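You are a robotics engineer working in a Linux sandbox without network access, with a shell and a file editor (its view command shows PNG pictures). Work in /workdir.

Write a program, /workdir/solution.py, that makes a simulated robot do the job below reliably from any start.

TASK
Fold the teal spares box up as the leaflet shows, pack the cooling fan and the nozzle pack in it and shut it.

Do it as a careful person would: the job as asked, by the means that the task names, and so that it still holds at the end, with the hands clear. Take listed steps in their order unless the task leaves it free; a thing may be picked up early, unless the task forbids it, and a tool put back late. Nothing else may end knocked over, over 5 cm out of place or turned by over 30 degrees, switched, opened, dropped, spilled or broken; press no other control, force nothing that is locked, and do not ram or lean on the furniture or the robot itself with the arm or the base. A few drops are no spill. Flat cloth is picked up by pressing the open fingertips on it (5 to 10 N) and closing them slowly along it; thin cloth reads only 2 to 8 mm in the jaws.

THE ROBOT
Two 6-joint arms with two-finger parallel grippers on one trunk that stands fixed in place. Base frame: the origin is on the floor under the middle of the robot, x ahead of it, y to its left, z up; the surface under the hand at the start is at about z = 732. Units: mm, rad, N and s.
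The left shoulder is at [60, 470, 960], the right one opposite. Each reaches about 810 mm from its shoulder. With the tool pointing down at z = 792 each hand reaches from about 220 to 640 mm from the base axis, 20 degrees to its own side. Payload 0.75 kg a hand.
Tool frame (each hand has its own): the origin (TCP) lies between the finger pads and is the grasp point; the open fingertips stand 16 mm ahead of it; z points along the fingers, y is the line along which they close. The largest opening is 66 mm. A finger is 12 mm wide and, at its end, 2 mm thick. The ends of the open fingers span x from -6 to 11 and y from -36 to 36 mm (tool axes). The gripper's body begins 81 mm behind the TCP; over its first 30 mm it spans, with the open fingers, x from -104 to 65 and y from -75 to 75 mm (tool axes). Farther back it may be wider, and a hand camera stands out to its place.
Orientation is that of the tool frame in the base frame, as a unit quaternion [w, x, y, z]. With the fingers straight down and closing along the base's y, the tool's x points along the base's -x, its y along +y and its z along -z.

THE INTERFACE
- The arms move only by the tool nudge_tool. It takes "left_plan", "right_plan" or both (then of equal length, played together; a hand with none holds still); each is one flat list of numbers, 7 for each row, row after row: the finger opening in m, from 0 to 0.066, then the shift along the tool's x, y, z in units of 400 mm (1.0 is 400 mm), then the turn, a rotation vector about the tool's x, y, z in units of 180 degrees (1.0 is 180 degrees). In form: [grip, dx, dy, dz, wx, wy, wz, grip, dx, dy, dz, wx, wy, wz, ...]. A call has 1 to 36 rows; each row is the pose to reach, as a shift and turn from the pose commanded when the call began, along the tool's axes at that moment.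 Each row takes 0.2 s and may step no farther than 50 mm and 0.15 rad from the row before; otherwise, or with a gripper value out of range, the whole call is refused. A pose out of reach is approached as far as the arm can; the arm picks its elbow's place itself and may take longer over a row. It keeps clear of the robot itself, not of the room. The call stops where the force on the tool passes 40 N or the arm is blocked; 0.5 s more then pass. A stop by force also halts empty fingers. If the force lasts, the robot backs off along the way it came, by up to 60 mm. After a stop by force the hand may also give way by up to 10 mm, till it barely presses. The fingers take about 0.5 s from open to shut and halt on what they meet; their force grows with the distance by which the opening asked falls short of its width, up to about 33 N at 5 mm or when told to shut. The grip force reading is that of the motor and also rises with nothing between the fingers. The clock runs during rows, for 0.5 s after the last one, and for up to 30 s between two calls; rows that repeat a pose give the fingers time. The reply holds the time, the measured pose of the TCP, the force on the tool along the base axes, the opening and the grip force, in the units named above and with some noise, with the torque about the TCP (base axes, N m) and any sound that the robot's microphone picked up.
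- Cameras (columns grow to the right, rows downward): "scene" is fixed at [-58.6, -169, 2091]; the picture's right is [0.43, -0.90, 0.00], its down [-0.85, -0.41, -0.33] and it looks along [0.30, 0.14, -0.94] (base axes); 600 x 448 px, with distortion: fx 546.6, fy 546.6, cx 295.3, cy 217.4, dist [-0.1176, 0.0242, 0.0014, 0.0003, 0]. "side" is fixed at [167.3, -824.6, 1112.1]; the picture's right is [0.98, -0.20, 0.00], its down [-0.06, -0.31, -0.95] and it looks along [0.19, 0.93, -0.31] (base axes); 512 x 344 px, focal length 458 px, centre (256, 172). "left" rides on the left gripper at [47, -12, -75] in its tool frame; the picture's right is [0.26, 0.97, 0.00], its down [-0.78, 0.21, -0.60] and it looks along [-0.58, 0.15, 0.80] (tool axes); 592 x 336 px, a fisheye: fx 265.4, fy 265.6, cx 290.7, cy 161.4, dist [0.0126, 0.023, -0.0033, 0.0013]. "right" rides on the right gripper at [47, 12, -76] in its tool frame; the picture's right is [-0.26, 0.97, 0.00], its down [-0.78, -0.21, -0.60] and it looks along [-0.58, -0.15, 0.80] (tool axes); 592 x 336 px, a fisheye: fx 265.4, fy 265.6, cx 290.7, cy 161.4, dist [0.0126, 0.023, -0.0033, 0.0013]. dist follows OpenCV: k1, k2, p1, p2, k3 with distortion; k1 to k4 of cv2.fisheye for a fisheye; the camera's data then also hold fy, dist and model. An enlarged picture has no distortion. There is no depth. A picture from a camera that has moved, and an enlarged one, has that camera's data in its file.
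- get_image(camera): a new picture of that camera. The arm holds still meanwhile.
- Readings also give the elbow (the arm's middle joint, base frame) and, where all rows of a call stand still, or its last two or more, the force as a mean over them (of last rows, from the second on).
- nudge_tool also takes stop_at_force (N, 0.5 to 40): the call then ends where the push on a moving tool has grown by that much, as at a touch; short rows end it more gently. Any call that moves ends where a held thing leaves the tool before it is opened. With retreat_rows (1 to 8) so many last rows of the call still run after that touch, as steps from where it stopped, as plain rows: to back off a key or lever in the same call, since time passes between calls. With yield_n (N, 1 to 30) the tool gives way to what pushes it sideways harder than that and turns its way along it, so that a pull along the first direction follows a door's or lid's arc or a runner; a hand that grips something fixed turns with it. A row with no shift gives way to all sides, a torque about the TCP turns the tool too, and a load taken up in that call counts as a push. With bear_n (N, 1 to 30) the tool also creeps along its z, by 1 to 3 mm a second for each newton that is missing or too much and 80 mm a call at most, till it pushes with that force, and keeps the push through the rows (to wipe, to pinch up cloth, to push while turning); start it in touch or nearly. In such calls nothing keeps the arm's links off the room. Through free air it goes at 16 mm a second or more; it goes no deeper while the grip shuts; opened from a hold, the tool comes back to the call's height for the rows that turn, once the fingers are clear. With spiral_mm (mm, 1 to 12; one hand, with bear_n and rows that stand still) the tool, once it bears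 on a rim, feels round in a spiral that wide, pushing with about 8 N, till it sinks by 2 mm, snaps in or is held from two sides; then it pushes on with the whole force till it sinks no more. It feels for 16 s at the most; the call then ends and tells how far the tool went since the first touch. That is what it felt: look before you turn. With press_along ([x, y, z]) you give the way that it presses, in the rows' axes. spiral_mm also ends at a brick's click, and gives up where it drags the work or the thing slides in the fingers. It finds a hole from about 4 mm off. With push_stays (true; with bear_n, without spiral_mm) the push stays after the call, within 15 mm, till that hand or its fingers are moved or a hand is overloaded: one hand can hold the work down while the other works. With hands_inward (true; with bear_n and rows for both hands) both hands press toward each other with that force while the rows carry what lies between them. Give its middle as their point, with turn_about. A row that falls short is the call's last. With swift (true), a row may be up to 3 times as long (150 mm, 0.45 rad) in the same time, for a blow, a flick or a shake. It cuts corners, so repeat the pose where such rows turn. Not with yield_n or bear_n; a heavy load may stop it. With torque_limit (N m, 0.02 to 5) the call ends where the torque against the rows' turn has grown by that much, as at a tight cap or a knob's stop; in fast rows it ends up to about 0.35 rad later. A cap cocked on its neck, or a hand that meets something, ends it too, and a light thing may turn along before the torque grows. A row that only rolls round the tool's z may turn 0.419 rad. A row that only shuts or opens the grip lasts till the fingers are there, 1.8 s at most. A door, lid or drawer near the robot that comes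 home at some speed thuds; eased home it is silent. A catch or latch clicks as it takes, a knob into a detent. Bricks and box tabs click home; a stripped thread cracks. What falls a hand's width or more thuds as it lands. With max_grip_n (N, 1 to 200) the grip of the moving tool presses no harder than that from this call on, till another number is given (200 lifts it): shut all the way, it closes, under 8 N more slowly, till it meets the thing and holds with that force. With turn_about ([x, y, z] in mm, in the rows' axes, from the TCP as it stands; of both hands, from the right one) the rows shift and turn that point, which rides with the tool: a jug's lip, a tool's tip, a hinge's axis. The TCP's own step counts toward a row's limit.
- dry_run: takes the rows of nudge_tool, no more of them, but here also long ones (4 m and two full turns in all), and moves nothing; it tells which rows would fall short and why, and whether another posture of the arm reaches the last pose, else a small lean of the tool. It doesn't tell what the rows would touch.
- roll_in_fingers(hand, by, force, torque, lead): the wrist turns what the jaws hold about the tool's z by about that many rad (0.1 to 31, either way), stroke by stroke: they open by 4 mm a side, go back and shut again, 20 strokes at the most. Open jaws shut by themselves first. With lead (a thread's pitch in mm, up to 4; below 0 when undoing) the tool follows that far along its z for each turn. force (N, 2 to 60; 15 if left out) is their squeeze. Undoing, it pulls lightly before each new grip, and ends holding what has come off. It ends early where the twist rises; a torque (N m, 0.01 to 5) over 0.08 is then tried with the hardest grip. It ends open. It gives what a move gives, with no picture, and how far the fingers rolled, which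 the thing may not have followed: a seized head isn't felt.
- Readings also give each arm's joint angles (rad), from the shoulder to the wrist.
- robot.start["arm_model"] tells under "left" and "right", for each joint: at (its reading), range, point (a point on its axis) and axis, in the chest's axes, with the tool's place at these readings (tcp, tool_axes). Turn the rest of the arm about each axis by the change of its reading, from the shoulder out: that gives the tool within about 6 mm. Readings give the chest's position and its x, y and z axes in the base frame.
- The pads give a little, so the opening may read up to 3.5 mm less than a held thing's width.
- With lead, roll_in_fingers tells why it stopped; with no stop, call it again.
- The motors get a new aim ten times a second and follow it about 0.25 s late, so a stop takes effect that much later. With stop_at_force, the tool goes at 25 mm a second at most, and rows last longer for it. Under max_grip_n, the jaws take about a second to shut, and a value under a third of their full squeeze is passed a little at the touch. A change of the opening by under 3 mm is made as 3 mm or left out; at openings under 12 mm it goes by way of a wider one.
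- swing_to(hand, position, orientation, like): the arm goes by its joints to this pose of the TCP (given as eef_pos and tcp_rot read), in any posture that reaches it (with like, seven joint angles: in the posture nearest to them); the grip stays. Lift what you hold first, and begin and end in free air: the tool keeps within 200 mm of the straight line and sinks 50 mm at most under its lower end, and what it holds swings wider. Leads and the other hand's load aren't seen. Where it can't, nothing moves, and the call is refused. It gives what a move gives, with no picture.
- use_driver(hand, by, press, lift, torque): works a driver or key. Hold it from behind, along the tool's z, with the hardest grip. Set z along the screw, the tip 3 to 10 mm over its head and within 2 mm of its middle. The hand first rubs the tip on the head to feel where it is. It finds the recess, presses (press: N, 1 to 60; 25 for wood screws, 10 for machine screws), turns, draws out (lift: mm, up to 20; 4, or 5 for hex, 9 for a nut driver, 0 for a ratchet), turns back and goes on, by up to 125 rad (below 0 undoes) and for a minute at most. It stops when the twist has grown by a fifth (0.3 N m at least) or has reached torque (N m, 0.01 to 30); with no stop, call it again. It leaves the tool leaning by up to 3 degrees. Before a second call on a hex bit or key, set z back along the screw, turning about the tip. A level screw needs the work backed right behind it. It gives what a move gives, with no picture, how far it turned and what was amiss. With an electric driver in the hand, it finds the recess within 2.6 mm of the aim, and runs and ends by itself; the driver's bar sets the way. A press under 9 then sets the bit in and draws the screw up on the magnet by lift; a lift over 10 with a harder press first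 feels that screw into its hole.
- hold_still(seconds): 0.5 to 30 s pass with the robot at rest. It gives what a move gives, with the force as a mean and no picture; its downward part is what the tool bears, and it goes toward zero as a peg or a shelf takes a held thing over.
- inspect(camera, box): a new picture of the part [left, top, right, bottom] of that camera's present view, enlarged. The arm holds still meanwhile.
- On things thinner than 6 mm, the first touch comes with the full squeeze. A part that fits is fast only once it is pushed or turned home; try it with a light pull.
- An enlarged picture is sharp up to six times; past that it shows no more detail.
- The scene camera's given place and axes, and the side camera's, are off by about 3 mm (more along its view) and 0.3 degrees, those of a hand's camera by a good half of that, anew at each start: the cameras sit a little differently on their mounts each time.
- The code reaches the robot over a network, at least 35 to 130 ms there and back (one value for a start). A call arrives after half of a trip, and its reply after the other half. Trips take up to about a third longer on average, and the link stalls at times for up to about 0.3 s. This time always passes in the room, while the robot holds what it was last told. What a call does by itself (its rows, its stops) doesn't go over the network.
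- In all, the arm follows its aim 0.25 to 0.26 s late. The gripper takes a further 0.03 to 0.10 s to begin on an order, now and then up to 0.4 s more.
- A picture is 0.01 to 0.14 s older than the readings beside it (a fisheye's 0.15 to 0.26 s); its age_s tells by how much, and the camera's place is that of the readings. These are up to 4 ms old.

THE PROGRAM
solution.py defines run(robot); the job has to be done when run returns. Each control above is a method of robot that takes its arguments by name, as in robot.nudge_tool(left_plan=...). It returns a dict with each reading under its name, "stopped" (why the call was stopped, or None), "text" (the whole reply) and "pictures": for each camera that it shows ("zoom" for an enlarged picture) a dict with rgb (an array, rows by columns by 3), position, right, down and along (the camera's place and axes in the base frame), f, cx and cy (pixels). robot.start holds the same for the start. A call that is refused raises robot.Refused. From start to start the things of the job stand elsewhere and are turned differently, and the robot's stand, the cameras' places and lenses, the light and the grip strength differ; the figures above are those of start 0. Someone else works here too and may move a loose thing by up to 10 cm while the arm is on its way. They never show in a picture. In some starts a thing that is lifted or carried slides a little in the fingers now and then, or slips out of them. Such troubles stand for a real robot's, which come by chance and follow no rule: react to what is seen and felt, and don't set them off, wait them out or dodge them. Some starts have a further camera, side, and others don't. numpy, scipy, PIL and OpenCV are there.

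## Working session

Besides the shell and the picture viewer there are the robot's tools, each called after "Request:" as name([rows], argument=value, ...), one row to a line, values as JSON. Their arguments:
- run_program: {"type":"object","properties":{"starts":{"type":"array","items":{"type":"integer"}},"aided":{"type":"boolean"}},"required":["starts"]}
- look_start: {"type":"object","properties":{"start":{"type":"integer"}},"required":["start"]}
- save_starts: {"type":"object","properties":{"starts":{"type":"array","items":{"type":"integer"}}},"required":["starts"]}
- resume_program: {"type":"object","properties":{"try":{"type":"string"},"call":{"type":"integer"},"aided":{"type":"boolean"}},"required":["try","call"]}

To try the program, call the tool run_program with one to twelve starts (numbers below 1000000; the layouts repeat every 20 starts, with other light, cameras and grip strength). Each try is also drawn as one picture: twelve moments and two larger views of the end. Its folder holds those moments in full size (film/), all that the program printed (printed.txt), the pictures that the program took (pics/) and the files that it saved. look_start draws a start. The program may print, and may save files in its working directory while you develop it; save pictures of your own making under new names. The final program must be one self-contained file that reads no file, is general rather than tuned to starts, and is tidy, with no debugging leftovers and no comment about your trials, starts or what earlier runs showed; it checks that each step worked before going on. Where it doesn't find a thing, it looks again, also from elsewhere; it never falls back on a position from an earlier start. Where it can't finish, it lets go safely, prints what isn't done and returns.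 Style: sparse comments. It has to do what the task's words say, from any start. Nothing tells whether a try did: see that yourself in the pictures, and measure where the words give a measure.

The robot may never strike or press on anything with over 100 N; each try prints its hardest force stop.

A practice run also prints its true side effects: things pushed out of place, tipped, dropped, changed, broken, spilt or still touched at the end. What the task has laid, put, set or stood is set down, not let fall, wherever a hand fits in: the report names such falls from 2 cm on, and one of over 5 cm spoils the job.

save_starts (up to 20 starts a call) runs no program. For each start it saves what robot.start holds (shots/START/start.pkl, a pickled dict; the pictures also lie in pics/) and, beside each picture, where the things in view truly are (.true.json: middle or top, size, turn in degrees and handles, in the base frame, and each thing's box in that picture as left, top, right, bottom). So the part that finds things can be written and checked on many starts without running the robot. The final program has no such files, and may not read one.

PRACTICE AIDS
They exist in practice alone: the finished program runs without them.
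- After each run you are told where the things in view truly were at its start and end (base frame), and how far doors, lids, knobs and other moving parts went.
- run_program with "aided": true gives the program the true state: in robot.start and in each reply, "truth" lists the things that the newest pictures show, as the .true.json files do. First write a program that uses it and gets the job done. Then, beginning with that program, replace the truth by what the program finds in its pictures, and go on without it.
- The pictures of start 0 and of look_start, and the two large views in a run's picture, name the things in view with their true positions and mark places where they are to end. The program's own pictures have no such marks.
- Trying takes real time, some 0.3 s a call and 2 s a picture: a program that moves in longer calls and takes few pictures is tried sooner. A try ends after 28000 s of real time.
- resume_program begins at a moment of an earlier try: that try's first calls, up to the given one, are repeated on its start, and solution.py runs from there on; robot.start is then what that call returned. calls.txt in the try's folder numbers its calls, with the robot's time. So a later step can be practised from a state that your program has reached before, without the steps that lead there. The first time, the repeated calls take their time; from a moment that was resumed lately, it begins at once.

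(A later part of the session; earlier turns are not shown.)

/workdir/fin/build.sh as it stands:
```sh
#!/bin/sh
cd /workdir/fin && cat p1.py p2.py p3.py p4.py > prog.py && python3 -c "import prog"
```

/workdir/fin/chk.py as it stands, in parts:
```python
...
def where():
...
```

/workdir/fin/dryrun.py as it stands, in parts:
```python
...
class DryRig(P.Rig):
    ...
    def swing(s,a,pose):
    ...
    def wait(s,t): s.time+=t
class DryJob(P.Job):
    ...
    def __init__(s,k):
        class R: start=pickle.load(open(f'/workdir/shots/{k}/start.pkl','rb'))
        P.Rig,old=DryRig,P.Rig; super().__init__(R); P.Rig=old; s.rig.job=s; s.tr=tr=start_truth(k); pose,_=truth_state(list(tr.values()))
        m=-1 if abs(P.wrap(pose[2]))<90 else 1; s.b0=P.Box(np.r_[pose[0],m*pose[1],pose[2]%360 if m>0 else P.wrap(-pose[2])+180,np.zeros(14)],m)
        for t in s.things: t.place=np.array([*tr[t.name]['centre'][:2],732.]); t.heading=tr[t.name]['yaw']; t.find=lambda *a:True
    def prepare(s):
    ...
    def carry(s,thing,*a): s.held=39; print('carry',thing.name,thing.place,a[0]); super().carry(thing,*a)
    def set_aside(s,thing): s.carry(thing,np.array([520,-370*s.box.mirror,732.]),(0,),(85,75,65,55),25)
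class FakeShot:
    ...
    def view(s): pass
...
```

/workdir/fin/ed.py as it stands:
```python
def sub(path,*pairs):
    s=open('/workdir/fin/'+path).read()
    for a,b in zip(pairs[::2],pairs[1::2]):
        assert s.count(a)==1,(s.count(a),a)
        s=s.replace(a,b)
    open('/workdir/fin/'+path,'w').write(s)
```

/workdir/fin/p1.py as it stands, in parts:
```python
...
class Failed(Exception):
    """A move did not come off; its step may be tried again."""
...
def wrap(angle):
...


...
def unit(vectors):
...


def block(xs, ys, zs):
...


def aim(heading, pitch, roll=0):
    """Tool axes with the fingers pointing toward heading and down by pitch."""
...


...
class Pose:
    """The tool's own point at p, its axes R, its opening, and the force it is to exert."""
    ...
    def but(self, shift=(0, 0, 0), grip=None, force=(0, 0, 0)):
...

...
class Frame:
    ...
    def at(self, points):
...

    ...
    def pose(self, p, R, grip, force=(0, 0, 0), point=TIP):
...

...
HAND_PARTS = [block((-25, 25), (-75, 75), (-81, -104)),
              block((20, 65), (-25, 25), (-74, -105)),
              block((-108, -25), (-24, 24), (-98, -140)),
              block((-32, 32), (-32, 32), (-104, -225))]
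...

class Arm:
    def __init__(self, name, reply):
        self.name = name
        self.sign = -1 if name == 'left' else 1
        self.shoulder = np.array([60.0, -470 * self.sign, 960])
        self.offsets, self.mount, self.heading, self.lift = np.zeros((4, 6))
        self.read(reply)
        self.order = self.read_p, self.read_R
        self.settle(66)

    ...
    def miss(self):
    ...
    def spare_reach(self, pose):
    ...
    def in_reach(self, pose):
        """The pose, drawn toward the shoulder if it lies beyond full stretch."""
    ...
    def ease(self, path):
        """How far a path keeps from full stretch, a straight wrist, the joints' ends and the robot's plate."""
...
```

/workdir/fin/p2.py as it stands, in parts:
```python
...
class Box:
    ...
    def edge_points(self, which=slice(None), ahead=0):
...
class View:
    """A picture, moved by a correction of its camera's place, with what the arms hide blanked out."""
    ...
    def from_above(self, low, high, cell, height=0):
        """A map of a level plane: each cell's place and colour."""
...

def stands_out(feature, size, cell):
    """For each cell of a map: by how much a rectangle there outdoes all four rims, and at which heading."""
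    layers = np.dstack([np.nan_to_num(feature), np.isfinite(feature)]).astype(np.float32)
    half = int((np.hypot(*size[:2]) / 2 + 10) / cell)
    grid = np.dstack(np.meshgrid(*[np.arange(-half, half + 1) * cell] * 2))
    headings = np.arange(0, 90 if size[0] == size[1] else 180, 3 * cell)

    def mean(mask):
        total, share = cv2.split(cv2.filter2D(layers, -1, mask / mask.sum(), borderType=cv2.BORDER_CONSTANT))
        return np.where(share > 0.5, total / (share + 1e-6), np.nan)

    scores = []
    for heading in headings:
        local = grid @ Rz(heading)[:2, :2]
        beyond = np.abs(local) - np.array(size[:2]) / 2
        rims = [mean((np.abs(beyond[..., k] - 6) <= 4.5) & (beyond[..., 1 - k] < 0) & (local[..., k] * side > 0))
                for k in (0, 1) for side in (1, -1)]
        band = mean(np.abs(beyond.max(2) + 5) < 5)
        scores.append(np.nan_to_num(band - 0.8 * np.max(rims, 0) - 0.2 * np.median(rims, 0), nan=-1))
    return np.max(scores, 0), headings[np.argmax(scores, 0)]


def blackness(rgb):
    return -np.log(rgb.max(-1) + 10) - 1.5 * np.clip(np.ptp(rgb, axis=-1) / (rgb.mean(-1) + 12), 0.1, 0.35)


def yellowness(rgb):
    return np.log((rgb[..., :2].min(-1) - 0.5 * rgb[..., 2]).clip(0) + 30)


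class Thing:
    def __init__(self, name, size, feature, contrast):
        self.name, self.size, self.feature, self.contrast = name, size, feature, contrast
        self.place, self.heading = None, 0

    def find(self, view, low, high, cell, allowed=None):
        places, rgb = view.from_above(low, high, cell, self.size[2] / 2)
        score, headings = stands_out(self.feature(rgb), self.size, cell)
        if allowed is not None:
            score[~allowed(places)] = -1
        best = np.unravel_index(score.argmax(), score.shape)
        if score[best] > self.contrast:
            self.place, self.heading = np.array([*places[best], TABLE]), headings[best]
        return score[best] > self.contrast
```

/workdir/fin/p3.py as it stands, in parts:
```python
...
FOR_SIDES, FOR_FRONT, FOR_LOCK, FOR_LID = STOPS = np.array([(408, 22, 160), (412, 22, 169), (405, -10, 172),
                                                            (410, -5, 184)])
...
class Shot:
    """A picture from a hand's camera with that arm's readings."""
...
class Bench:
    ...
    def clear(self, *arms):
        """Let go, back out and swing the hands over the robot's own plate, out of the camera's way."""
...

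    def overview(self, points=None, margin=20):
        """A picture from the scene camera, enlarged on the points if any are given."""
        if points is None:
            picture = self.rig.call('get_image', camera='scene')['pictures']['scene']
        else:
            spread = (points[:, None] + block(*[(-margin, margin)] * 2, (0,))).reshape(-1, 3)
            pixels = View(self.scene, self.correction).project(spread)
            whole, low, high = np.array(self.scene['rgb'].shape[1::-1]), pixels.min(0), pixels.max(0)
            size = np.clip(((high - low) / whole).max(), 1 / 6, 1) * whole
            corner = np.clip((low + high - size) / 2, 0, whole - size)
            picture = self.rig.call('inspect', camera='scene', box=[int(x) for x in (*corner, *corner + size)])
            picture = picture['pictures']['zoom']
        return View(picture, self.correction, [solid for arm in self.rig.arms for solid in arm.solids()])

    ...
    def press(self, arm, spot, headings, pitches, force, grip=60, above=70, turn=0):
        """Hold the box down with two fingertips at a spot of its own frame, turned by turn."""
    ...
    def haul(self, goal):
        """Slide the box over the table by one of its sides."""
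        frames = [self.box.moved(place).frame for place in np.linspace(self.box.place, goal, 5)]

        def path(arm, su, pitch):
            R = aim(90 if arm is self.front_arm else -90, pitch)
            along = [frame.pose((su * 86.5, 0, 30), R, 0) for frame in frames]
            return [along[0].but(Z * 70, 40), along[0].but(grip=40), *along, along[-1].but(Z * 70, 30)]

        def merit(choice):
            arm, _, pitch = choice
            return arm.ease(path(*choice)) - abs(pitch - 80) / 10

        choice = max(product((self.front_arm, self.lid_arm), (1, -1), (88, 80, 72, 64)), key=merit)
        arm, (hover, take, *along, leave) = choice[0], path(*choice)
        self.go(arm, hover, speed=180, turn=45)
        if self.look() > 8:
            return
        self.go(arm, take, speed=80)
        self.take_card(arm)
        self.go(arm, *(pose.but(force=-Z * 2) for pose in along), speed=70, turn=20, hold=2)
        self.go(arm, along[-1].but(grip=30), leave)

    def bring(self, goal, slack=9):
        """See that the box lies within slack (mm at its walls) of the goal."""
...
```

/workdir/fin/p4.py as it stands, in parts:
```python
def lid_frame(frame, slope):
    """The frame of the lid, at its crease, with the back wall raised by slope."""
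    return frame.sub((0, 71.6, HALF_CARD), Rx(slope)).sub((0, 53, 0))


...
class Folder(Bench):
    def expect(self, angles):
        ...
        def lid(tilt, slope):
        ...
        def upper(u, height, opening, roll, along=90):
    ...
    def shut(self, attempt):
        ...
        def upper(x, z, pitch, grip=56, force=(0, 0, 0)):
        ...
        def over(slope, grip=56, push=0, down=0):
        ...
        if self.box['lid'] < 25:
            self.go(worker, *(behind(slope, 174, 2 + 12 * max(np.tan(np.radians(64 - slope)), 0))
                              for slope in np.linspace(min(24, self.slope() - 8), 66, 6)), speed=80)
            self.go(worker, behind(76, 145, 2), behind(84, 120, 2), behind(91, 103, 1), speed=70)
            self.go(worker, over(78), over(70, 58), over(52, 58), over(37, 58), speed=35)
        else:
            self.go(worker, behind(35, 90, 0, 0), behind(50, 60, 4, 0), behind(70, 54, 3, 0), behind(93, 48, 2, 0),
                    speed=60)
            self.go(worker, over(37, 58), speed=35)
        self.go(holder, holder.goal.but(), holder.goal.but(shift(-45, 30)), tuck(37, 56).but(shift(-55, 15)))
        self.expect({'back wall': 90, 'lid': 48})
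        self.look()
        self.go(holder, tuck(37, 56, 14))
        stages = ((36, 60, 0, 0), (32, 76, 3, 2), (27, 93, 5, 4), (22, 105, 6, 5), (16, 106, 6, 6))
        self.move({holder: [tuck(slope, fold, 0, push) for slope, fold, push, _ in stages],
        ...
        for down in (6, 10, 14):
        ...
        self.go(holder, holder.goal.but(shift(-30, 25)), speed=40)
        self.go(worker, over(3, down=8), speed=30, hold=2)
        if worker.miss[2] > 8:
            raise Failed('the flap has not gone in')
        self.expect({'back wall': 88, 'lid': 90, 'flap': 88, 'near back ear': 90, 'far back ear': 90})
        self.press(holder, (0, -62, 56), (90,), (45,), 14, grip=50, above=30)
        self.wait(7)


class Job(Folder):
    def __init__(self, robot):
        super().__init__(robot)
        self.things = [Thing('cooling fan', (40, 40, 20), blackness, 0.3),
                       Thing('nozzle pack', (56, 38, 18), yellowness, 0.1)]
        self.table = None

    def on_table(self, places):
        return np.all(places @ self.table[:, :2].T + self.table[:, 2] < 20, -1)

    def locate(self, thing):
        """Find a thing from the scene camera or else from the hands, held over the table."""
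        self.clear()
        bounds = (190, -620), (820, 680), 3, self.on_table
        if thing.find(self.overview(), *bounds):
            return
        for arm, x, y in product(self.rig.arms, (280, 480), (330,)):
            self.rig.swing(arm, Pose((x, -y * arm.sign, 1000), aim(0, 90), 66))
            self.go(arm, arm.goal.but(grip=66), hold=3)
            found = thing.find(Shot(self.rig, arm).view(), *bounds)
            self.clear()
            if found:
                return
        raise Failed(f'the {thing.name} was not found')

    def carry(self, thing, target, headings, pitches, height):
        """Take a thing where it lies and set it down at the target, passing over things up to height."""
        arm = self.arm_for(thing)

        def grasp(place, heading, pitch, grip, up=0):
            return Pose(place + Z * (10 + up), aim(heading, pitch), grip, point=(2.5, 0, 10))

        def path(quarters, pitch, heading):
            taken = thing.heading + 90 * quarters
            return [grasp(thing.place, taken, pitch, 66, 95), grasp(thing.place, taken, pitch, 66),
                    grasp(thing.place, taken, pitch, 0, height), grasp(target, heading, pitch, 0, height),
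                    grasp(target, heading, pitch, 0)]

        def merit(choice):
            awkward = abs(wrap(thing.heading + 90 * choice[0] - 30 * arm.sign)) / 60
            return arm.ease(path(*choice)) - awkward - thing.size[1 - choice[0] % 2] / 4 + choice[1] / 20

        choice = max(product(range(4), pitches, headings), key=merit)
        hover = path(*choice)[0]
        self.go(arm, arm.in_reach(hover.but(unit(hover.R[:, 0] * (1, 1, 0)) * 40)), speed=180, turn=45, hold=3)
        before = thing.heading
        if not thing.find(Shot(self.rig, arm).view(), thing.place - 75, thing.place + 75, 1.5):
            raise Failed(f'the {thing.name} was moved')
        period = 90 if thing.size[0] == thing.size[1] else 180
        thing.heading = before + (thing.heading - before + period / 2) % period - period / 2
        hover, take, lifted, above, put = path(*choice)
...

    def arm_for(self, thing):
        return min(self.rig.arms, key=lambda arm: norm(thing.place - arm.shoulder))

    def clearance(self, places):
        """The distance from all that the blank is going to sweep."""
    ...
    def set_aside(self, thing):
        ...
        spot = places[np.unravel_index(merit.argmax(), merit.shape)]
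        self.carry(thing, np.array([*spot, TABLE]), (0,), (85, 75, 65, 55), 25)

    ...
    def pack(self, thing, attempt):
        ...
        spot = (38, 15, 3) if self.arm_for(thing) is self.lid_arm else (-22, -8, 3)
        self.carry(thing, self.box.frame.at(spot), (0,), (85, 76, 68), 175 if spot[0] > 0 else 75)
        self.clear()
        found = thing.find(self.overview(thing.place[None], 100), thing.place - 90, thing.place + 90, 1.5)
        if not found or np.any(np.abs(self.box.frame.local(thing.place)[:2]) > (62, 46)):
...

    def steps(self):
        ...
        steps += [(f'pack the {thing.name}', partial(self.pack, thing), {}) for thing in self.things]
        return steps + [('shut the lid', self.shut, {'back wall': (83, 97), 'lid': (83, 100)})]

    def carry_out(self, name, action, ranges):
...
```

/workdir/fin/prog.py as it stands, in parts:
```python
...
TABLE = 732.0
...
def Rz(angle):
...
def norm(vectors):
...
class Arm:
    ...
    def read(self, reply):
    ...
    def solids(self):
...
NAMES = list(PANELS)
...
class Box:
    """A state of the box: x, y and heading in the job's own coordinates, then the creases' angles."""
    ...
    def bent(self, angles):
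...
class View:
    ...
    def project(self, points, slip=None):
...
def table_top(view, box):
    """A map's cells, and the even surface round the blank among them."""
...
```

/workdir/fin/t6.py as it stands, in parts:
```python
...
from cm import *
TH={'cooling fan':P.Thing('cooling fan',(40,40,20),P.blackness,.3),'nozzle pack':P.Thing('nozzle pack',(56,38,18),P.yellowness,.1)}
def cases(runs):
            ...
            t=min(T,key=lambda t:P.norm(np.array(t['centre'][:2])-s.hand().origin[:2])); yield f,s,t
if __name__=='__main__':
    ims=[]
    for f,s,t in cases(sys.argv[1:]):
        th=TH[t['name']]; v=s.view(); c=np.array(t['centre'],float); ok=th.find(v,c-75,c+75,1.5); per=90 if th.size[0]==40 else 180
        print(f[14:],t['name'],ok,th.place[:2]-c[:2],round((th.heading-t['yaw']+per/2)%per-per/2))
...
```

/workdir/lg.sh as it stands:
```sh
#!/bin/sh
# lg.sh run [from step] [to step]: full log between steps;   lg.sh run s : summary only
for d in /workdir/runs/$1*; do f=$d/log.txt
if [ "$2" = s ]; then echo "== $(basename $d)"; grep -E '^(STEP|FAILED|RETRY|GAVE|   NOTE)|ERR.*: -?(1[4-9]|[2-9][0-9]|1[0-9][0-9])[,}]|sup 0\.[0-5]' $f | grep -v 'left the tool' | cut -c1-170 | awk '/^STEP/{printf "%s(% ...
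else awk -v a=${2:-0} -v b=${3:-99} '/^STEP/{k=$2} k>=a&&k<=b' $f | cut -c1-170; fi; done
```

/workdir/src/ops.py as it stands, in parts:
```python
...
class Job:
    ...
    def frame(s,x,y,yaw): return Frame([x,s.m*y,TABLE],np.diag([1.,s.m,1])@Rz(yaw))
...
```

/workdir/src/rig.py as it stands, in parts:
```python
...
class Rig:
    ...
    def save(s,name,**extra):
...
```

View /workdir/v/a.png

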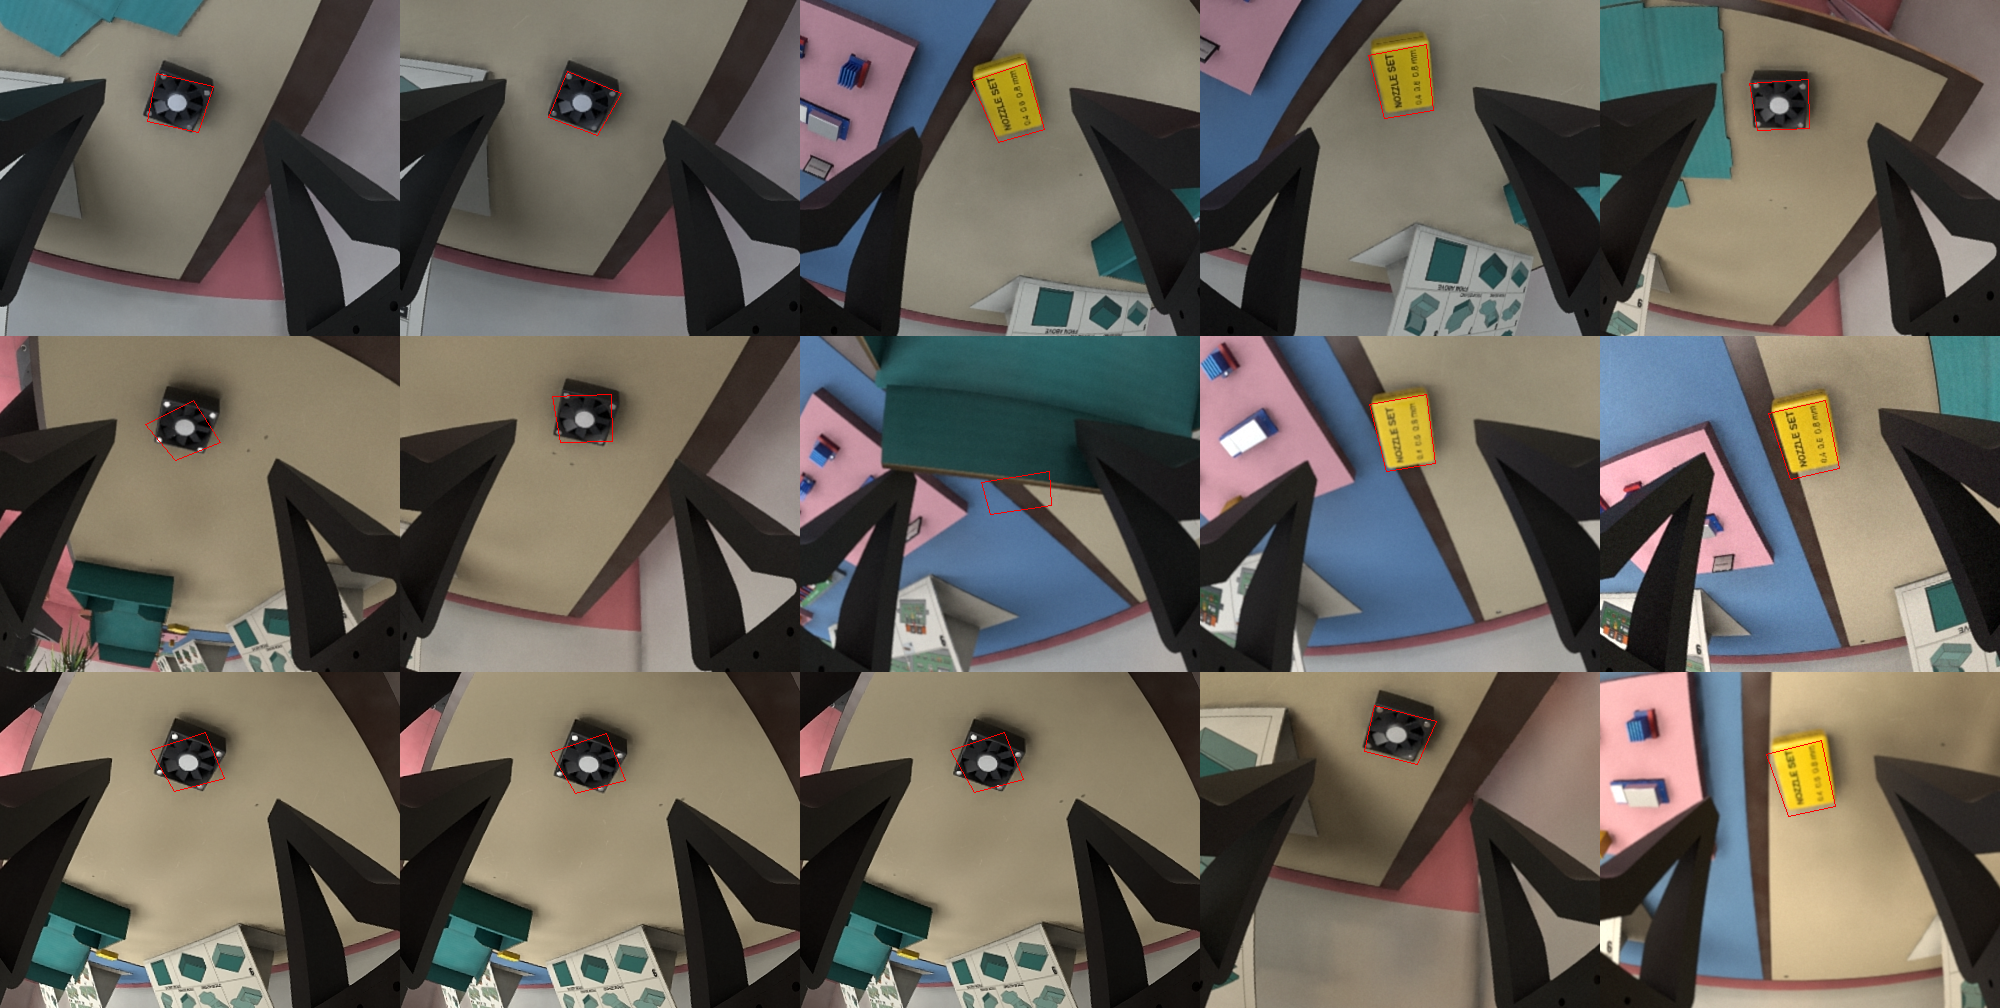

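```bash
cd /workdir/fin && ../lg.sh 053_start0 16 16 | head -8; ../lg.sh 053_start14 17 17 | grep -v LOOK; python3 - <<'EOF'
from ed import sub
s=open('p2.py').read(); a=s.index('def stands_out'); b=s.index('def blackness')
s=s[:a]+'''def stands_out(feature, size, cell, eye):
    """For each cell of a map: by how much a block there outdoes all four rims, and at which heading.

    The map lies at half the block's height; eye is the camera's place from the map's middle.
    """
    layers = np.dstack([np.nan_to_num(feature), np.isfinite(feature)]).astype(np.float32)
    half = int((np.hypot(*size[:2]) / 2 + 18) / cell)
    grid = np.dstack(np.meshgrid(*[np.arange(-half, half + 1) * cell] * 2))
    levels = np.array([grid + (eye[:2] - grid) * z / eye[2] for z in np.linspace(-0.5, 0.5, 7) * size[2]])
    headings = np.arange(0, 90 if size[0] == size[1] else 180, 2 * cell)

    def mean(mask):
        total, share = cv2.split(cv2.filter2D(layers, -1, mask / mask.sum(), borderType=cv2.BORDER_CONSTANT))
        return np.where(share > 0.5, total / (share + 1e-6), np.nan)

    scores = []
    for heading in headings:
        local = levels @ Rz(heading)[:2, :2]
        beyond = np.abs(local) - np.array(size[:2]) / 2
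        distance = beyond.max(-1).min(0)
        rim = (distance > cell / 2) & (distance < 3 * cell + 1)
        rims = [mean(rim & (beyond[3].argmax(-1) == k) & (local[3, ..., k] * side > 0))
                for k in (0, 1) for side in (1, -1)]
        band = mean((distance < 0) & (distance > -3 * cell - 1))
        scores.append(np.nan_to_num(band - 0.6 * np.max(rims, 0) - 0.4 * np.mean(rims, 0), nan=-1))
    return np.max(scores, 0), headings[np.argmax(scores, 0)]


'''+s[b:]
open('p2.py','w').write(s)
sub('p2.py',"        score, headings = stands_out(self.feature(rgb), self.size, cell)\n","        middle = np.array([*places.mean((0, 1)), TABLE + self.size[2] / 2])\n        score, headings = stands_out(self.feature(rgb), self.size, cell, view.eye - middle)\n")
EOF
./build.sh; cat > t7.py <<'EOF'
from t6 import *
from dryrun import start_truth
import time
FE={'cooling fan':[P.blackness],'nozzle pack':[P.yellowness,lambda c:(c[...,:2].min(-1)-c[...,2])/(c.mean(-1)+12)]}
def ev(v,th,fe,t,low,high,cell,allowed=None):
    pl,rgb=v.from_above(low,high,cell,th.size[2]/2); sc,hd=P.stands_out(fe(rgb),th.size,cell,v.eye-np.array([*pl.mean((0,1)),742]))
    if allowed: sc[~allowed(pl)]=-1
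    true=np.array(t['centre'][:2]); near=P.norm(pl-true)<30; b=np.unravel_index(np.where(near,sc,-2).argmax(),sc.shape); f=np.unravel_index(np.where(near,-2,sc).argmax(),sc.shape); per=90 if th.size[0]==40 else 180
    return f'{sc[b]:.2f} {(pl[b]-true).round().astype(int)} {round((hd[b]-t["yaw"]+per/2)%per-per/2)} false {sc[f]:.2f} |'
if __name__=='__main__':
  for f,s,t in cases(['053_start0','053_start2','053_start10','053_start14','052_start*']):
    c=np.array(t['centre'],float); print(f[14:],t['name'][:3],*[ev(s.view(),TH[t['name']],fe,t,c-75,c+75,1.5) for fe in FE[t['name']]])
  from dryrun import DryJob
  for k in range(20):
    j=DryJob(k); v=P.View(j.scene,j.correction,[s for a in j.rig.arms for s in a.solids()]); places,top=P.table_top(v,j.b0); j.table=P.ConvexHull(np.r_[places[top],j.b0.edge_points()[:,:2]]).equations
    print(k,*[ev(v,TH[n],fe,j.tr[n],(190,-620),(820,680),3,j.on_table) for n in TH for fe in FE[n]])
EOF
python3 t7.py
```

```text
STEP 16 pack the nozzle pack call 352 real 1300
CARRY nozzle pack [ 364. -299.  732.] 45 ([360.0, -297.0, 741.0], -132.0) to [427.7  -9.5 735. ]
   354 carry:1335 [405.1  -1.4 183.1]   F* e[1,-2,-2] f[2,-1,1] w63
   356 carry:1348 [405.1  -1.4 183.1]   F* e[3,-1,-3] f[0,-2,5] w63
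   357 carry:1349 [405.1  -1.4 183.1]   F* e[-2,0,2] f[0,0,-2] w0
FAILED the nozzle pack is not in the grip
   358 clear:738 [405.1  -1.4 183.1]   F* e[0,-1,1] f[0,0,-2] w0
LOOK 360 carry_out:1427 [406.1   0.3 183.2] sup 0.94 moved 0.0 cpu 0.3 {} ERR [1.5 1.8 0.4] {'wt': 3}
STEP 17 shut the lid call 354 real 1262
   355 press:864 [406.1   4.2 186.3]   F* e[-1,-2,-3] f[2,-1,2] w49
   357 press:866 [406.1   4.2 186.3]   F* e[0,-2,0] f[-2,2,21] w49
   359 shut:1261 [406.    4.5 186.4]   F e[1,-2,0] f[-2,1,21] w49 B* e[0,1,-1] f[3,-1,1] w56
   360 shut:1263 [405.9   4.8 186.3] 1 bw=63 lid=2 F e[0,-2,0] f[-2,1,21] w49 B* e[0,1,0] f[0,1,-2] w56
   361 shut:1265 [405.9   4.8 186.2] 1 bw=89 lid=4 F e[0,-2,0] f[-2,1,21] w49 B* e[1,1,-3] f[3,3,2] w56
   362 shut:1266 [405.9   5.1 186.3] 1 bw=91 lid=52 F e[0,-3,1] f[-1,0,22] w49 B* e[0,3,-1] f[5,5,2] w56
   363 shut:1271 [406.1   6.6 186.4]   F* e[-1,0,0] f[0,1,-3] w49 B e[-1,2,-1] f[3,4,2] w56
   365 shut:1274 [406.2   7.1 186.5]   F* e[0,-2,-1] f[3,-3,1] w49 B e[-1,2,-1] f[3,3,2] w56
   366 shut:1276 [406.9   9.1 186.6]  lid=74 flap=118 F* e[2,2,-1] f[0,-4,1] w49 B* e[0,0,0] f[4,8,5] w56
   367 shut:1279 [406.9   9.1 186.6]  lid=76 flap=121 F e[3,1,-2] f[0,-5,0] w49 B* e[-1,1,1] f[6,7,8] w56
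   368 shut:1282 [405.9   9.5 186.4]  lid=80 flap=97 F* e[1,0,1] f[-3,2,-3] w49 B e[1,0,-3] f[0,3,4] w56
   369 shut:1283 [405.9   9.1 186.5]  bw=88 lid=94 flap=86 nbe=93 fbe=93 F e[1,0,1] f[-3,3,-3] w49 B* e[1,3,-4] f[4,3,5] w57
   370 press:864 [405.9   9.1 186.5]   F* e[1,-1,-3] f[3,-2,1] w49 B e[1,3,-4] f[4,3,5] w56
   372 press:866 [405.9   9.1 186.5]   F* e[2,-2,-1] f[-4,9,15] w49 B e[2,3,-4] f[3,2,5] w57
   375 clear:738 [405.4  10.5 186.5]  nbe=90 fbe=90 F* e[-2,0,-1] f[0,1,-4] w49 B e[1,2,-4] f[1,1,7] w56
   377 clear:738 [405.4  10.5 186.5]   B* e[2,-1,-2] f[0,0,-3] w56
053_start0/h040.pkl coo 0.66 [ 6 -2] -4 false 0.10 |
053_start0/h341.pkl coo 0.65 [ 4 -2] -4 false 0.10 |
053_start0/h355.pkl noz 0.48 [-2 -2] 0 false 0.05 | 0.64 [-2 -2] 0 false 0.03 |
053_start0/h363.pkl noz 0.44 [-2 -2] -1 false 0.08 | 0.62 [-2 -2] -1 false 0.08 |
053_start2/h040.pkl coo 0.77 [ 2 -2] -7 false 0.08 |
053_start2/h334.pkl coo 0.93 [ 3 -3] 0 false 0.17 |
053_start2/h342.pkl coo 0.83 [ 2 -4] -1 false 0.09 |
053_start2/h356.pkl noz 0.01 [-27  -8] -25 false 0.16 | 0.07 [ -4 -28] -22 false 0.12 |
053_start2/h377.pkl noz 0.68 [-3 -6] -2 false 0.16 | 0.57 [-3 -4] 1 false 0.11 |
053_start10/h042.pkl noz 0.55 [ 0 -2] 1 false 0.12 | 0.59 [ 0 -2] 1 false 0.04 |
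053_start10/h332.pkl coo 1.00 [-2  0] 5 false 0.16 |
053_start10/h340.pkl coo 0.99 [-2  0] 3 false 0.16 |
053_start10/h348.pkl coo 1.00 [-2  0] 2 false 0.17 |
053_start14/h329.pkl coo 0.77 [-2  8] -6 false 0.11 |
053_start14/h343.pkl noz 0.43 [6 6] 0 false 0.13 | 0.59 [4 6] 0 false 0.02 |
052_start0/h040.pkl coo 0.63 [ 4 -2] -4 false 0.08 |
052_start0/h411.pkl coo 0.62 [ 4 -2] -5 false 0.09 |
052_start0/h425.pkl noz 0.61 [-2  0] 3 false 0.04 | 0.67 [-2  0] 3 false 0.02 |
052_start10/h042.pkl noz 0.51 [ 3 -3] 1 false 0.05 | 0.53 [ 3 -3] 1 false 0.00 |
052_start10/h431.pkl coo 0.88 [0 0] -1 false -0.01 |
052_start10/h439.pkl coo 0.80 [3 2] -10 false -0.00 |
052_start10/h447.pkl coo 0.83 [2 2] -7 false -0.00 |
052_start2/h040.pkl coo 0.80 [ 3 -3] -1 false 0.03 |
052_start2/h428.pkl coo 0.71 [ 6 -6] -11 false 0.02 |
052_start2/h436.pkl coo 0.76 [ 6 -3] -17 false 0.03 |
052_start2/h444.pkl coo 0.71 [ 8 -4] -20 false 0.01 |
0 0.73 [ 4 -1] -4 false 0.22 | -1.00 [ -5 -29] -48 false 0.29 | -1.00 [ -5 -29] -48 false 0.12 |
1 0.94 [4 7] 6 false 0.28 | 0.42 [1 2] -5 false 0.28 | 0.36 [1 5] 1 false 0.12 |
2 -1.00 [ -7 -29] -13 false 0.24 | 0.25 [13 -3] 29 false 0.32 | 0.22 [10 -9] -67 false 0.13 |
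3 -1.00 [-11 -27] -2 false 0.24 | 0.20 [-13   6] -22 false 0.29 | 0.20 [-13   6] -22 false 0.12 |
4 0.01 [ 14 -24] 6 false 0.26 | 0.41 [-12  -5] 3 false 0.34 | 0.25 [-12  -2] 3 false 0.13 |
5 -1.00 [ -6 -29] 39 false 0.23 | 0.37 [5 0] 2 false 0.28 | 0.33 [2 3] 8 false 0.10 |
6 0.77 [-3  1] 3 false 0.25 | -1.00 [-13 -27] 84 false 0.39 | -1.00 [-13 -27] 84 false 0.14 |
7 0.70 [6 3] 3 false 0.24 | -1.00 [-11 -27] -72 false 0.29 | -1.00 [-11 -27] -72 false 0.14 |
8 -1.00 [-10 -28] -16 false 0.22 | 0.39 [ 9 -1] -1 false 0.29 | 0.46 [6 2] -1 false 0.16 |
9 0.10 [-7 25] -38 false 0.22 | 0.37 [-2 -5] -1 false 0.32 | 0.27 [-5  1] -1 false 0.09 |
10 -1.00 [ -6 -29] -19 false 0.26 | 0.25 [ 0 10] 25 false 0.29 | 0.21 [ 0 10] 37 false 0.12 |
11 0.86 [4 0] -2 false 0.24 | 0.36 [ 1 -1] -1 false 0.42 | 0.13 [ 4 -1] -7 false 0.22 |
12 0.92 [-1  2] 4 false 0.33 | -1.00 [-12 -27] -52 false 0.27 | -1.00 [-12 -27] -52 false 0.10 |
13 0.86 [-1 -1] -17 false 0.20 | 0.36 [ 0 -4] 1 false 0.31 | 0.16 [ 0 -1] 1 false 0.11 |
14 -1.00 [-12 -27] 3 false 0.20 | 0.39 [ 5 -3] -15 false 0.31 | 0.43 [2 0] 3 false 0.16 |
15 0.58 [-7  3] 14 false 0.24 | -1.00 [-11 -27] 0 false 0.29 | -1.00 [-11 -27] 0 false 0.14 |
16 0.50 [6 7] -42 false 0.23 | 0.09 [ 17 -24] -40 false 0.23 | 0.04 [ 17 -24] -46 false 0.10 |
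17 0.95 [-1  4] 1 false 0.23 | 0.22 [0 2] 3 false 0.38 | 0.21 [-3  2] 3 false 0.13 |
18 0.38 [12  3] 32 false 0.29 | 0.22 [-2  0] -1 false 0.41 | 0.08 [-11   6] 83 false 0.14 |
19 0.17 [ 11 -17] 22 false 0.38 | 0.39 [10  7] 1 false 0.40 | 0.51 [7 7] 1 false 0.17 |
```

```bash
cd /workdir/fin && cat > t8.py <<'EOF'
from t7 import *
from dryrun import DryJob
ims=[]
for k in (11,13,17,18,2,10,19,4):
    j=DryJob(k); v=P.View(j.scene,j.correction,[]); c=np.array(j.tr['nozzle pack']['centre']); x,y=v.project(c).astype(int); im=j.scene['rgb']
    print(k,im[y-1:y+2,x-1:x+2].mean((0,1)),im[y-3:y+4,x-3:x+4].mean((0,1)),'table',im[y-2:y+3,x-30:x-25].mean((0,1)))
    ims.append(cv2.resize(np.pad(im,((40,40),(40,40),(0,0)))[y:y+80,x:x+80],None,fx=4,fy=4,interpolation=cv2.INTER_CUBIC))
Image.fromarray(np.vstack([np.hstack(ims[:4]),np.hstack(ims[4:])])).save('/workdir/v/a.png')
EOF
python3 t8.py
```

```text
11 [241.  217.1 136.6] [233.6 210.1 132. ] table [153.2 140.  109.3]
13 [217.  198.7 128.2] [212.  194.3 125. ] table [145.8 135.4 109.3]
17 [254.6 253.6 154.6] [252.9 249.4 147.2] table [160.8 201.3 187.2]
18 [254.2 254.  247.3] [254.1 253.9 245.6] table [159.  165.  169.2]
2 [232.6 197.   62.7] [211.2 178.1  52.6] table [44.8 43.3 41.6]
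10 [237.3 205.1  96.2] [227.7 195.2  91.1] table [171.8 151.2 125.1]
19 [254.9 249.9  84. ] [242.1 233.9  73.9] table [216.6 212.8 197.2]
4 [222.8 197.8 115.3] [230.  204.4 117.2] table [167.4 154.1 127.6]
```

View /workdir/v/a.png

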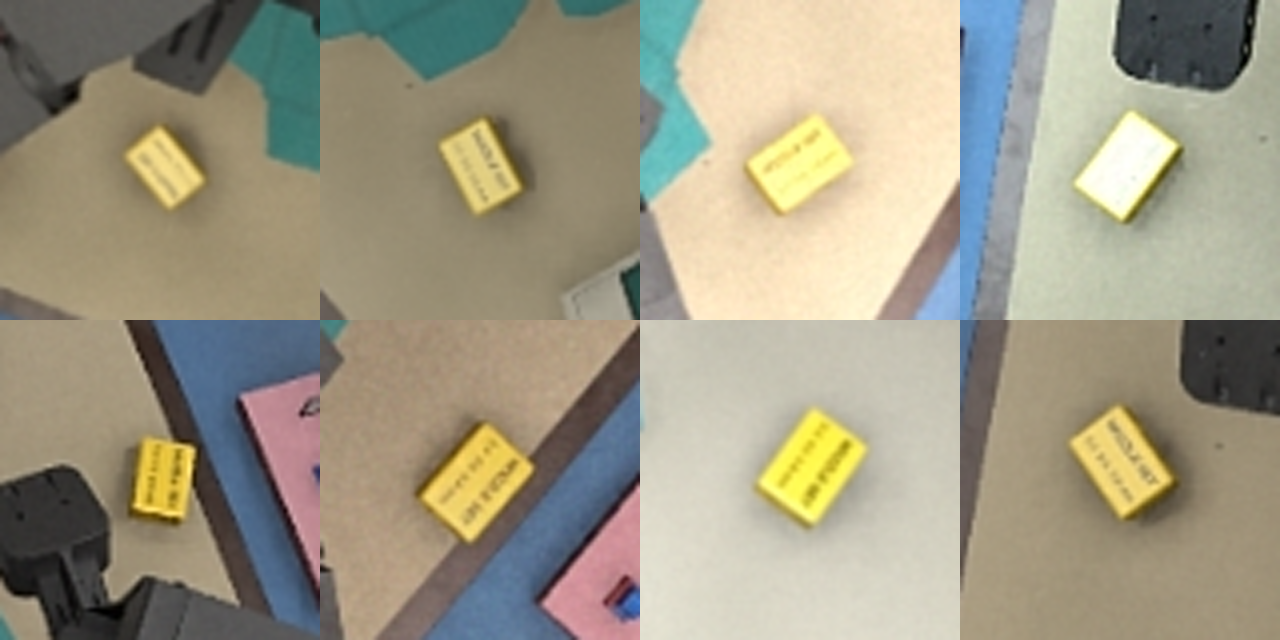

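```bash
cd /workdir/fin && python3 - <<'EOF'
from ed import sub
s=open('p2.py').read(); a=s.index('def yellowness')
s=s[:a]+'''def yellowness(rgb):
    yellow, blue = rgb[..., :2].min(-1), rgb[..., 2]
    return np.log((yellow - blue / 2).clip(40) + 30) + ((yellow - blue) / (rgb.mean(-1) + 12)).clip(0)


class Thing:
    def __init__(self, name, size, feature):
        self.name, self.size, self.feature = name, size, feature
        self.place, self.heading = None, 0

    def candidates(self, view, low, high, cell, allowed=None):
        """The contrast, place and heading of the likeliest spots, best first."""
        places, rgb = view.from_above(low, high, cell, self.size[2] / 2)
        middle = np.array([*places.mean((0, 1)), TABLE + self.size[2] / 2])
        score, headings = stands_out(self.feature(rgb), self.size, cell, view.eye - middle)
        if allowed is not None:
            score[~allowed(places)] = -1
        for _ in range(4):
            best = np.unravel_index(score.argmax(), score.shape)
            yield score[best], np.array([*places[best], TABLE]), headings[best]
            score[norm(places - places[best]) < 40] = -1

    def find(self, view, near, span=75):
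        contrast, place, heading = next(self.candidates(view, near - span, near + span, 1.5))
        if contrast > 0.33:
            self.place, self.heading = place, heading
        return contrast > 0.33
'''
open('p2.py','w').write(s)
sub('p2.py',"band - 0.6 * np.max(rims, 0) - 0.4 * np.mean(rims, 0)","band - 0.8 * np.max(rims, 0) - 0.2 * np.median(rims, 0)")
sub('p4.py',"blackness, 0.3),\n                       Thing('nozzle pack', (56, 38, 18), yellowness, 0.1)]","blackness), Thing('nozzle pack', (56, 38, 18), yellowness)]")
sub('t6.py',"P.blackness,.3)","P.blackness)","P.yellowness,.1)","P.yellowness)","th.find(v,c-75,c+75,1.5)","th.find(v,c)")
sub('t7.py',",lambda c:(c[...,:2].min(-1)-c[...,2])/(c.mean(-1)+12)]","]")
EOF
./build.sh; python3 t7.py | grep -v '^052' | cut -c1-100
```

```text
053_start0/h040.pkl coo 0.63 [ 6 -2] -4 false 0.05 |
053_start0/h341.pkl coo 0.63 [ 4 -2] -4 false 0.06 |
053_start0/h355.pkl noz 1.09 [-2 -2] 0 false -0.01 |
053_start0/h363.pkl noz 1.05 [-2 -2] -1 false -0.01 |
053_start2/h040.pkl coo 0.74 [ 2 -2] -7 false 0.03 |
053_start2/h334.pkl coo 0.90 [ 3 -3] 0 false 0.12 |
053_start2/h342.pkl coo 0.80 [ 2 -4] -1 false 0.02 |
053_start2/h356.pkl noz 0.03 [  9 -28] 65 false 0.07 |
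053_start2/h377.pkl noz 1.10 [-3 -4] 1 false 0.00 |
053_start10/h042.pkl noz 1.06 [ 0 -2] 1 false -0.00 |
053_start10/h332.pkl coo 0.97 [-2  0] 5 false 0.11 |
053_start10/h340.pkl coo 0.96 [-2  0] 3 false 0.11 |
053_start10/h348.pkl coo 0.97 [-2  0] 2 false 0.12 |
053_start14/h329.pkl coo 0.73 [-2  8] -9 false 0.10 |
053_start14/h343.pkl noz 1.00 [4 6] 0 false -0.01 |
0 0.71 [ 4 -1] -4 false 0.18 | -1.00 [ -5 -29] -48 false 0.16 |
1 0.92 [4 7] 6 false 0.24 | 0.78 [1 2] -5 false 0.22 |
2 -1.00 [ -7 -29] -13 false 0.21 | 0.38 [13 -3] 29 false 0.22 |
3 -1.00 [-11 -27] -2 false 0.22 | 0.35 [-13   6] -22 false 0.18 |
4 -0.05 [ 14 -24] 6 false 0.25 | 0.65 [-12  -5] 3 false 0.22 |
5 -1.00 [ -6 -29] 39 false 0.19 | 0.68 [5 3] 2 false 0.17 |
6 0.77 [-3  1] 9 false 0.21 | -1.00 [-13 -27] 84 false 0.22 |
7 0.69 [3 3] 9 false 0.21 | -1.00 [-11 -27] -72 false 0.15 |
8 -1.00 [-10 -28] -16 false 0.20 | 0.82 [ 9 -1] 5 false 0.23 |
9 0.05 [-7 25] -38 false 0.19 | 0.64 [-2 -2] -1 false 0.20 |
10 -1.00 [ -6 -29] -19 false 0.22 | 0.42 [ 0 10] 25 false 0.20 |
11 0.84 [4 0] -2 false 0.21 | 0.48 [ 1 -1] -1 false 0.23 |
12 0.92 [-1  2] 4 false 0.29 | -1.00 [-12 -27] -52 false 0.21 |
13 0.84 [-1 -1] -17 false 0.18 | 0.53 [ 0 -4] 1 false 0.19 |
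14 -1.00 [-12 -27] 3 false 0.17 | 0.79 [5 0] 3 false 0.16 |
15 0.54 [-7  3] 14 false 0.21 | -1.00 [-11 -27] 0 false 0.19 |
16 0.48 [6 7] -42 false 0.22 | 0.12 [ 17 -24] -34 false 0.14 |
17 0.93 [-1  4] 1 false 0.21 | 0.44 [0 2] 3 false 0.27 |
18 0.35 [12  3] 32 false 0.27 | 0.26 [1 0] -1 false 0.22 |
19 0.14 [ 11 -17] 22 false 0.38 | 0.89 [7 7] 1 false 0.25 |
```

```bash
cd /workdir/fin && python3 - <<'EOF'
from ed import sub
s=open('p4.py').read(); a=s.index('    def locate(self'); b=s.index('    def arm_for')
s=s[:a]+'''    def locate(self, thing):
        """Find a thing from the scene camera or else from the hands, held over the table."""
        self.clear()
        bounds = (190, -620), (820, 680), 3, self.on_table
        for _, place, _ in thing.candidates(self.overview(), *bounds):
            if thing.find(self.overview(place[None], 90), place):
                return
        for arm, x in product(self.rig.arms, (280, 480)):
            self.rig.swing(arm, Pose((x, -330 * arm.sign, 1000), aim(0, 90), 66))
            self.go(arm, arm.goal.but(grip=66), hold=3)
            view = Shot(self.rig, arm).view()
            self.clear()
            if any(thing.find(view, place) for _, place, _ in thing.candidates(view, *bounds)):
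                return
        raise Failed(f'the {thing.name} was not found')

    def carry(self, thing, target, pitches, height):
        """Take a thing where it lies and set it down at the target, passing over things up to height."""
        arm, card = self.arm_for(thing), self.box.edge_points()[::3]

        def path(quarters, pitch):
            take = Pose(thing.place + Z * 10, aim(thing.heading + 90 * quarters, pitch), 66, point=(2.5, 0, 10))
            put = Pose(target + Z * 10, aim(0, pitch), 0, point=take.point)
            hover = take.but(Z * max(95, height - 25) + 40 * unit(take.R[:, 0] * (1, 1, 0)))
            return [arm.in_reach(hover), take, take.but(Z * height, 0), put.but(Z * height), put]

        def width(quarters, pitch):
            return thing.size[1 - quarters % 2]

        def merit(choice):
            hover, take, *_ = poses = path(*choice)
            room = min(hand_gap(pose, card) for pose in (hover, *(take.but(Z * up) for up in (0, 35, 70, 105))))
            awkward = abs(wrap(thing.heading + 90 * choice[0] - 30 * arm.sign)) / 60
            return min(arm.ease(poses), room / 2 - 7) - awkward - width(*choice) / 4 + choice[1] / 20

        def check_grip():
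            if abs(arm.width - width(*choice)) > 6:
                raise Failed(f'the {thing.name} is not in the grip')

        choice, before = max(product(range(4), pitches), key=merit), thing.heading
        self.approach(arm, path(*choice)[0], hold=3)
        if not thing.find(Shot(self.rig, arm).view(), thing.place):
            raise Failed(f'the {thing.name} was moved')
        period = 90 if thing.size[0] == thing.size[1] else 180
        thing.heading = before + (thing.heading - before + period / 2) % period - period / 2
        _, take, lifted, above, put = path(*choice)
        self.go(arm, take.but(Z * 80), take, speed=80, hold=2)
        self.go(arm, take.but(grip=0), hold=4)
        check_grip()
        self.go(arm, lifted, speed=120)
        check_grip()
        self.go(arm, above, put.but(Z * 25), speed=140, turn=45)
        check_grip()
        self.go(arm, put, put.but(force=-Z * 3), speed=35, hold=2)
        check_grip()
        self.go(arm, put.but(grip=min(width(*choice) + 9, 66)), hold=3)
        self.go(arm, arm.goal.but(Z * 80))
        thing.place = target

'''+s[b:]
open('p4.py','w').write(s)
sub('p4.py',"self.table[:, 2] < 20","self.table[:, 2] < 30",
"TABLE]), (0,), (85, 75, 65, 55), 25)","TABLE]), (85, 75, 65, 55), 25)",
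"self.box.frame.at(spot), (0,), (85","self.box.frame.at(spot), (85",
"thing.find(self.overview(thing.place[None], 100), thing.place - 90, thing.place + 90, 1.5)","thing.find(self.overview(thing.place[None], 100), thing.place, 90)",
'''            self.go(worker, over(37, 58), speed=35)
''','''            self.go(worker, upper(-3, 59, 42, 14), upper(10, 68, 45, 24), over(37, 58), speed=35)
''',
'''        self.go(worker, over(3, down=8), speed=30, hold=2)
        if worker.miss[2] > 8:
            raise Failed('the flap has not gone in')
        self.expect({'back wall': 88, 'lid': 90, 'flap': 88, 'near back ear': 90, 'far back ear': 90})
        self.press(holder, (0, -62, 56), (90,), (45,), 14, grip=50, above=30)
        self.wait(7)
''','''        for down in (2, 5, 8, 12):
            self.go(worker, over(4, down=down), speed=30, hold=2)
            if worker.miss[2] < 1.5:
                break
        self.wait(7)
        self.expect({'back wall': 88, 'lid': 90, 'flap': 88, 'near back ear': 90, 'far back ear': 90})

    def level_lid(self, attempt):
        """Press with one finger on the wall's top and the other on the lid."""
        self.bring(FOR_LID, 40)
        self.press(self.front_arm, (0, -55, 56), (180,), (78, 70, 86, 62), 16, grip=24, above=40)
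        self.wait(7)
''',
'''        return steps + [('shut the lid', self.shut, {'back wall': (83, 97), 'lid': (83, 100)})]
''','''        return steps + [('shut the lid', self.shut, {'back wall': (80, 100), 'lid': (76, 115)}),
                        ('press the lid level', self.level_lid, {'back wall': (82, 100), 'lid': (84, 115)})]
''')
sub('p1.py','''class Arm:
''','''def hand_gap(pose, points):
    """The least distance from the hand to any of the points."""
    local, half = Frame(pose.tcp, pose.R).local(points), pose.grip / 2
    parts = HAND_PARTS + [block((-12, 14), (-half - 13, half + 13), (16, -15)),
                          block((-24, 26), (-half - 26, half + 26), (-15, -81))]
    return min(norm(local - local.clip(part.min(0), part.max(0))).min() for part in parts)


class Arm:
''')
sub('p3.py','''    def overview(self''','''    def approach(self, arm, pose, hold=1):
        """Come down to a pose from high above it."""
        high = arm.in_reach(pose.but(Z * max(TABLE + 190 - pose.p[2], 0)))
        self.go(arm, high, pose, speed=180, turn=45, hold=hold)

    def overview(self''',
"        self.go(arm, hover, speed=180, turn=45)\n","        self.approach(arm, hover)\n")
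sub('dryrun.py',"t.find=lambda *a:True","t.find=lambda *a:True; t.candidates=lambda *a,t=t:[(1,t.place,0)]","732.]),(0,),(85","732.]),(85")
EOF
./build.sh; cat > t9.py <<'EOF'
from dryrun import *
# room and ease of the chosen grasp over a grid of places
j=DryJob(6); j.rig.do_check=False; j.clear(); j.front_arm,j.lid_arm=j.rig.arms
j.box=P.Box(np.r_[P.FOR_LID,np.zeros(14)],1); flat=j.box; j.box=j.box.bent({**{n:90 for n in P.NAMES[1:]},'back wall':33,'lid':0,'flap':58})
card=j.box.edge_points(); th=j.things[1]
class Stop(Exception): pass
for x in range(660,290,-40):
    row=[]
    for y in (-150,-200,-250,-290,-330,-370,-410):
        th.place=np.array([x,y,732.]); b=j.box; j.box=flat; cl=j.clearance(th.place); j.box=b
        if cl<48: row.append('    -     '); continue
        res=[]
        for h in range(0,180,30):
            th.place=np.array([x,y,732.]); th.heading=h; got=[]
            j.approach=lambda a,p,hold=1:got.append(p)
            def go(a,*p,**k):
                got.extend(p); raise Stop
            j.go=go; P.Shot=FakeShot
            try: P.Job.carry(j,th,j.box.frame.at((38,15,3)),(85,76,68),175)
            except Stop: pass
            res.append((min(P.hand_gap(p,card) for p in got+[got[2].but(Z*40)]),min(j.lid_arm.spare_reach(p) for p in got[1:])))
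        r=np.min(res,0); row.append(f'{r[0]:4.0f}/{r[1]:4.0f} ')
    print(x,*row)
EOF
python3 t9.py
```

```text
660   54/ -13    51/   5    51/  20    63/  26    83/  36   106/  40   137/  41 
620   16/  23    11/  43    24/  45    41/  33    50/  39    93/  42   137/  42 
580     -          -          -        17/  54    29/  58    63/  66    98/  71 
540     -          -          -          -        28/ 104    45/ 105    83/ 111 
500     -          -          -          -          -        41/ 144    81/ 150 
460     -          -          -          -          -        39/ 183    79/ 189 
420     -          -          -          -          -        36/ 221    76/ 228 
380     -          -          -          -          -        31/ 259    71/ 267 
340     -          -          -          -          -        31/ 297    71/ 306 
300     -          -          -          -          -        41/ 334    77/ 314 
```

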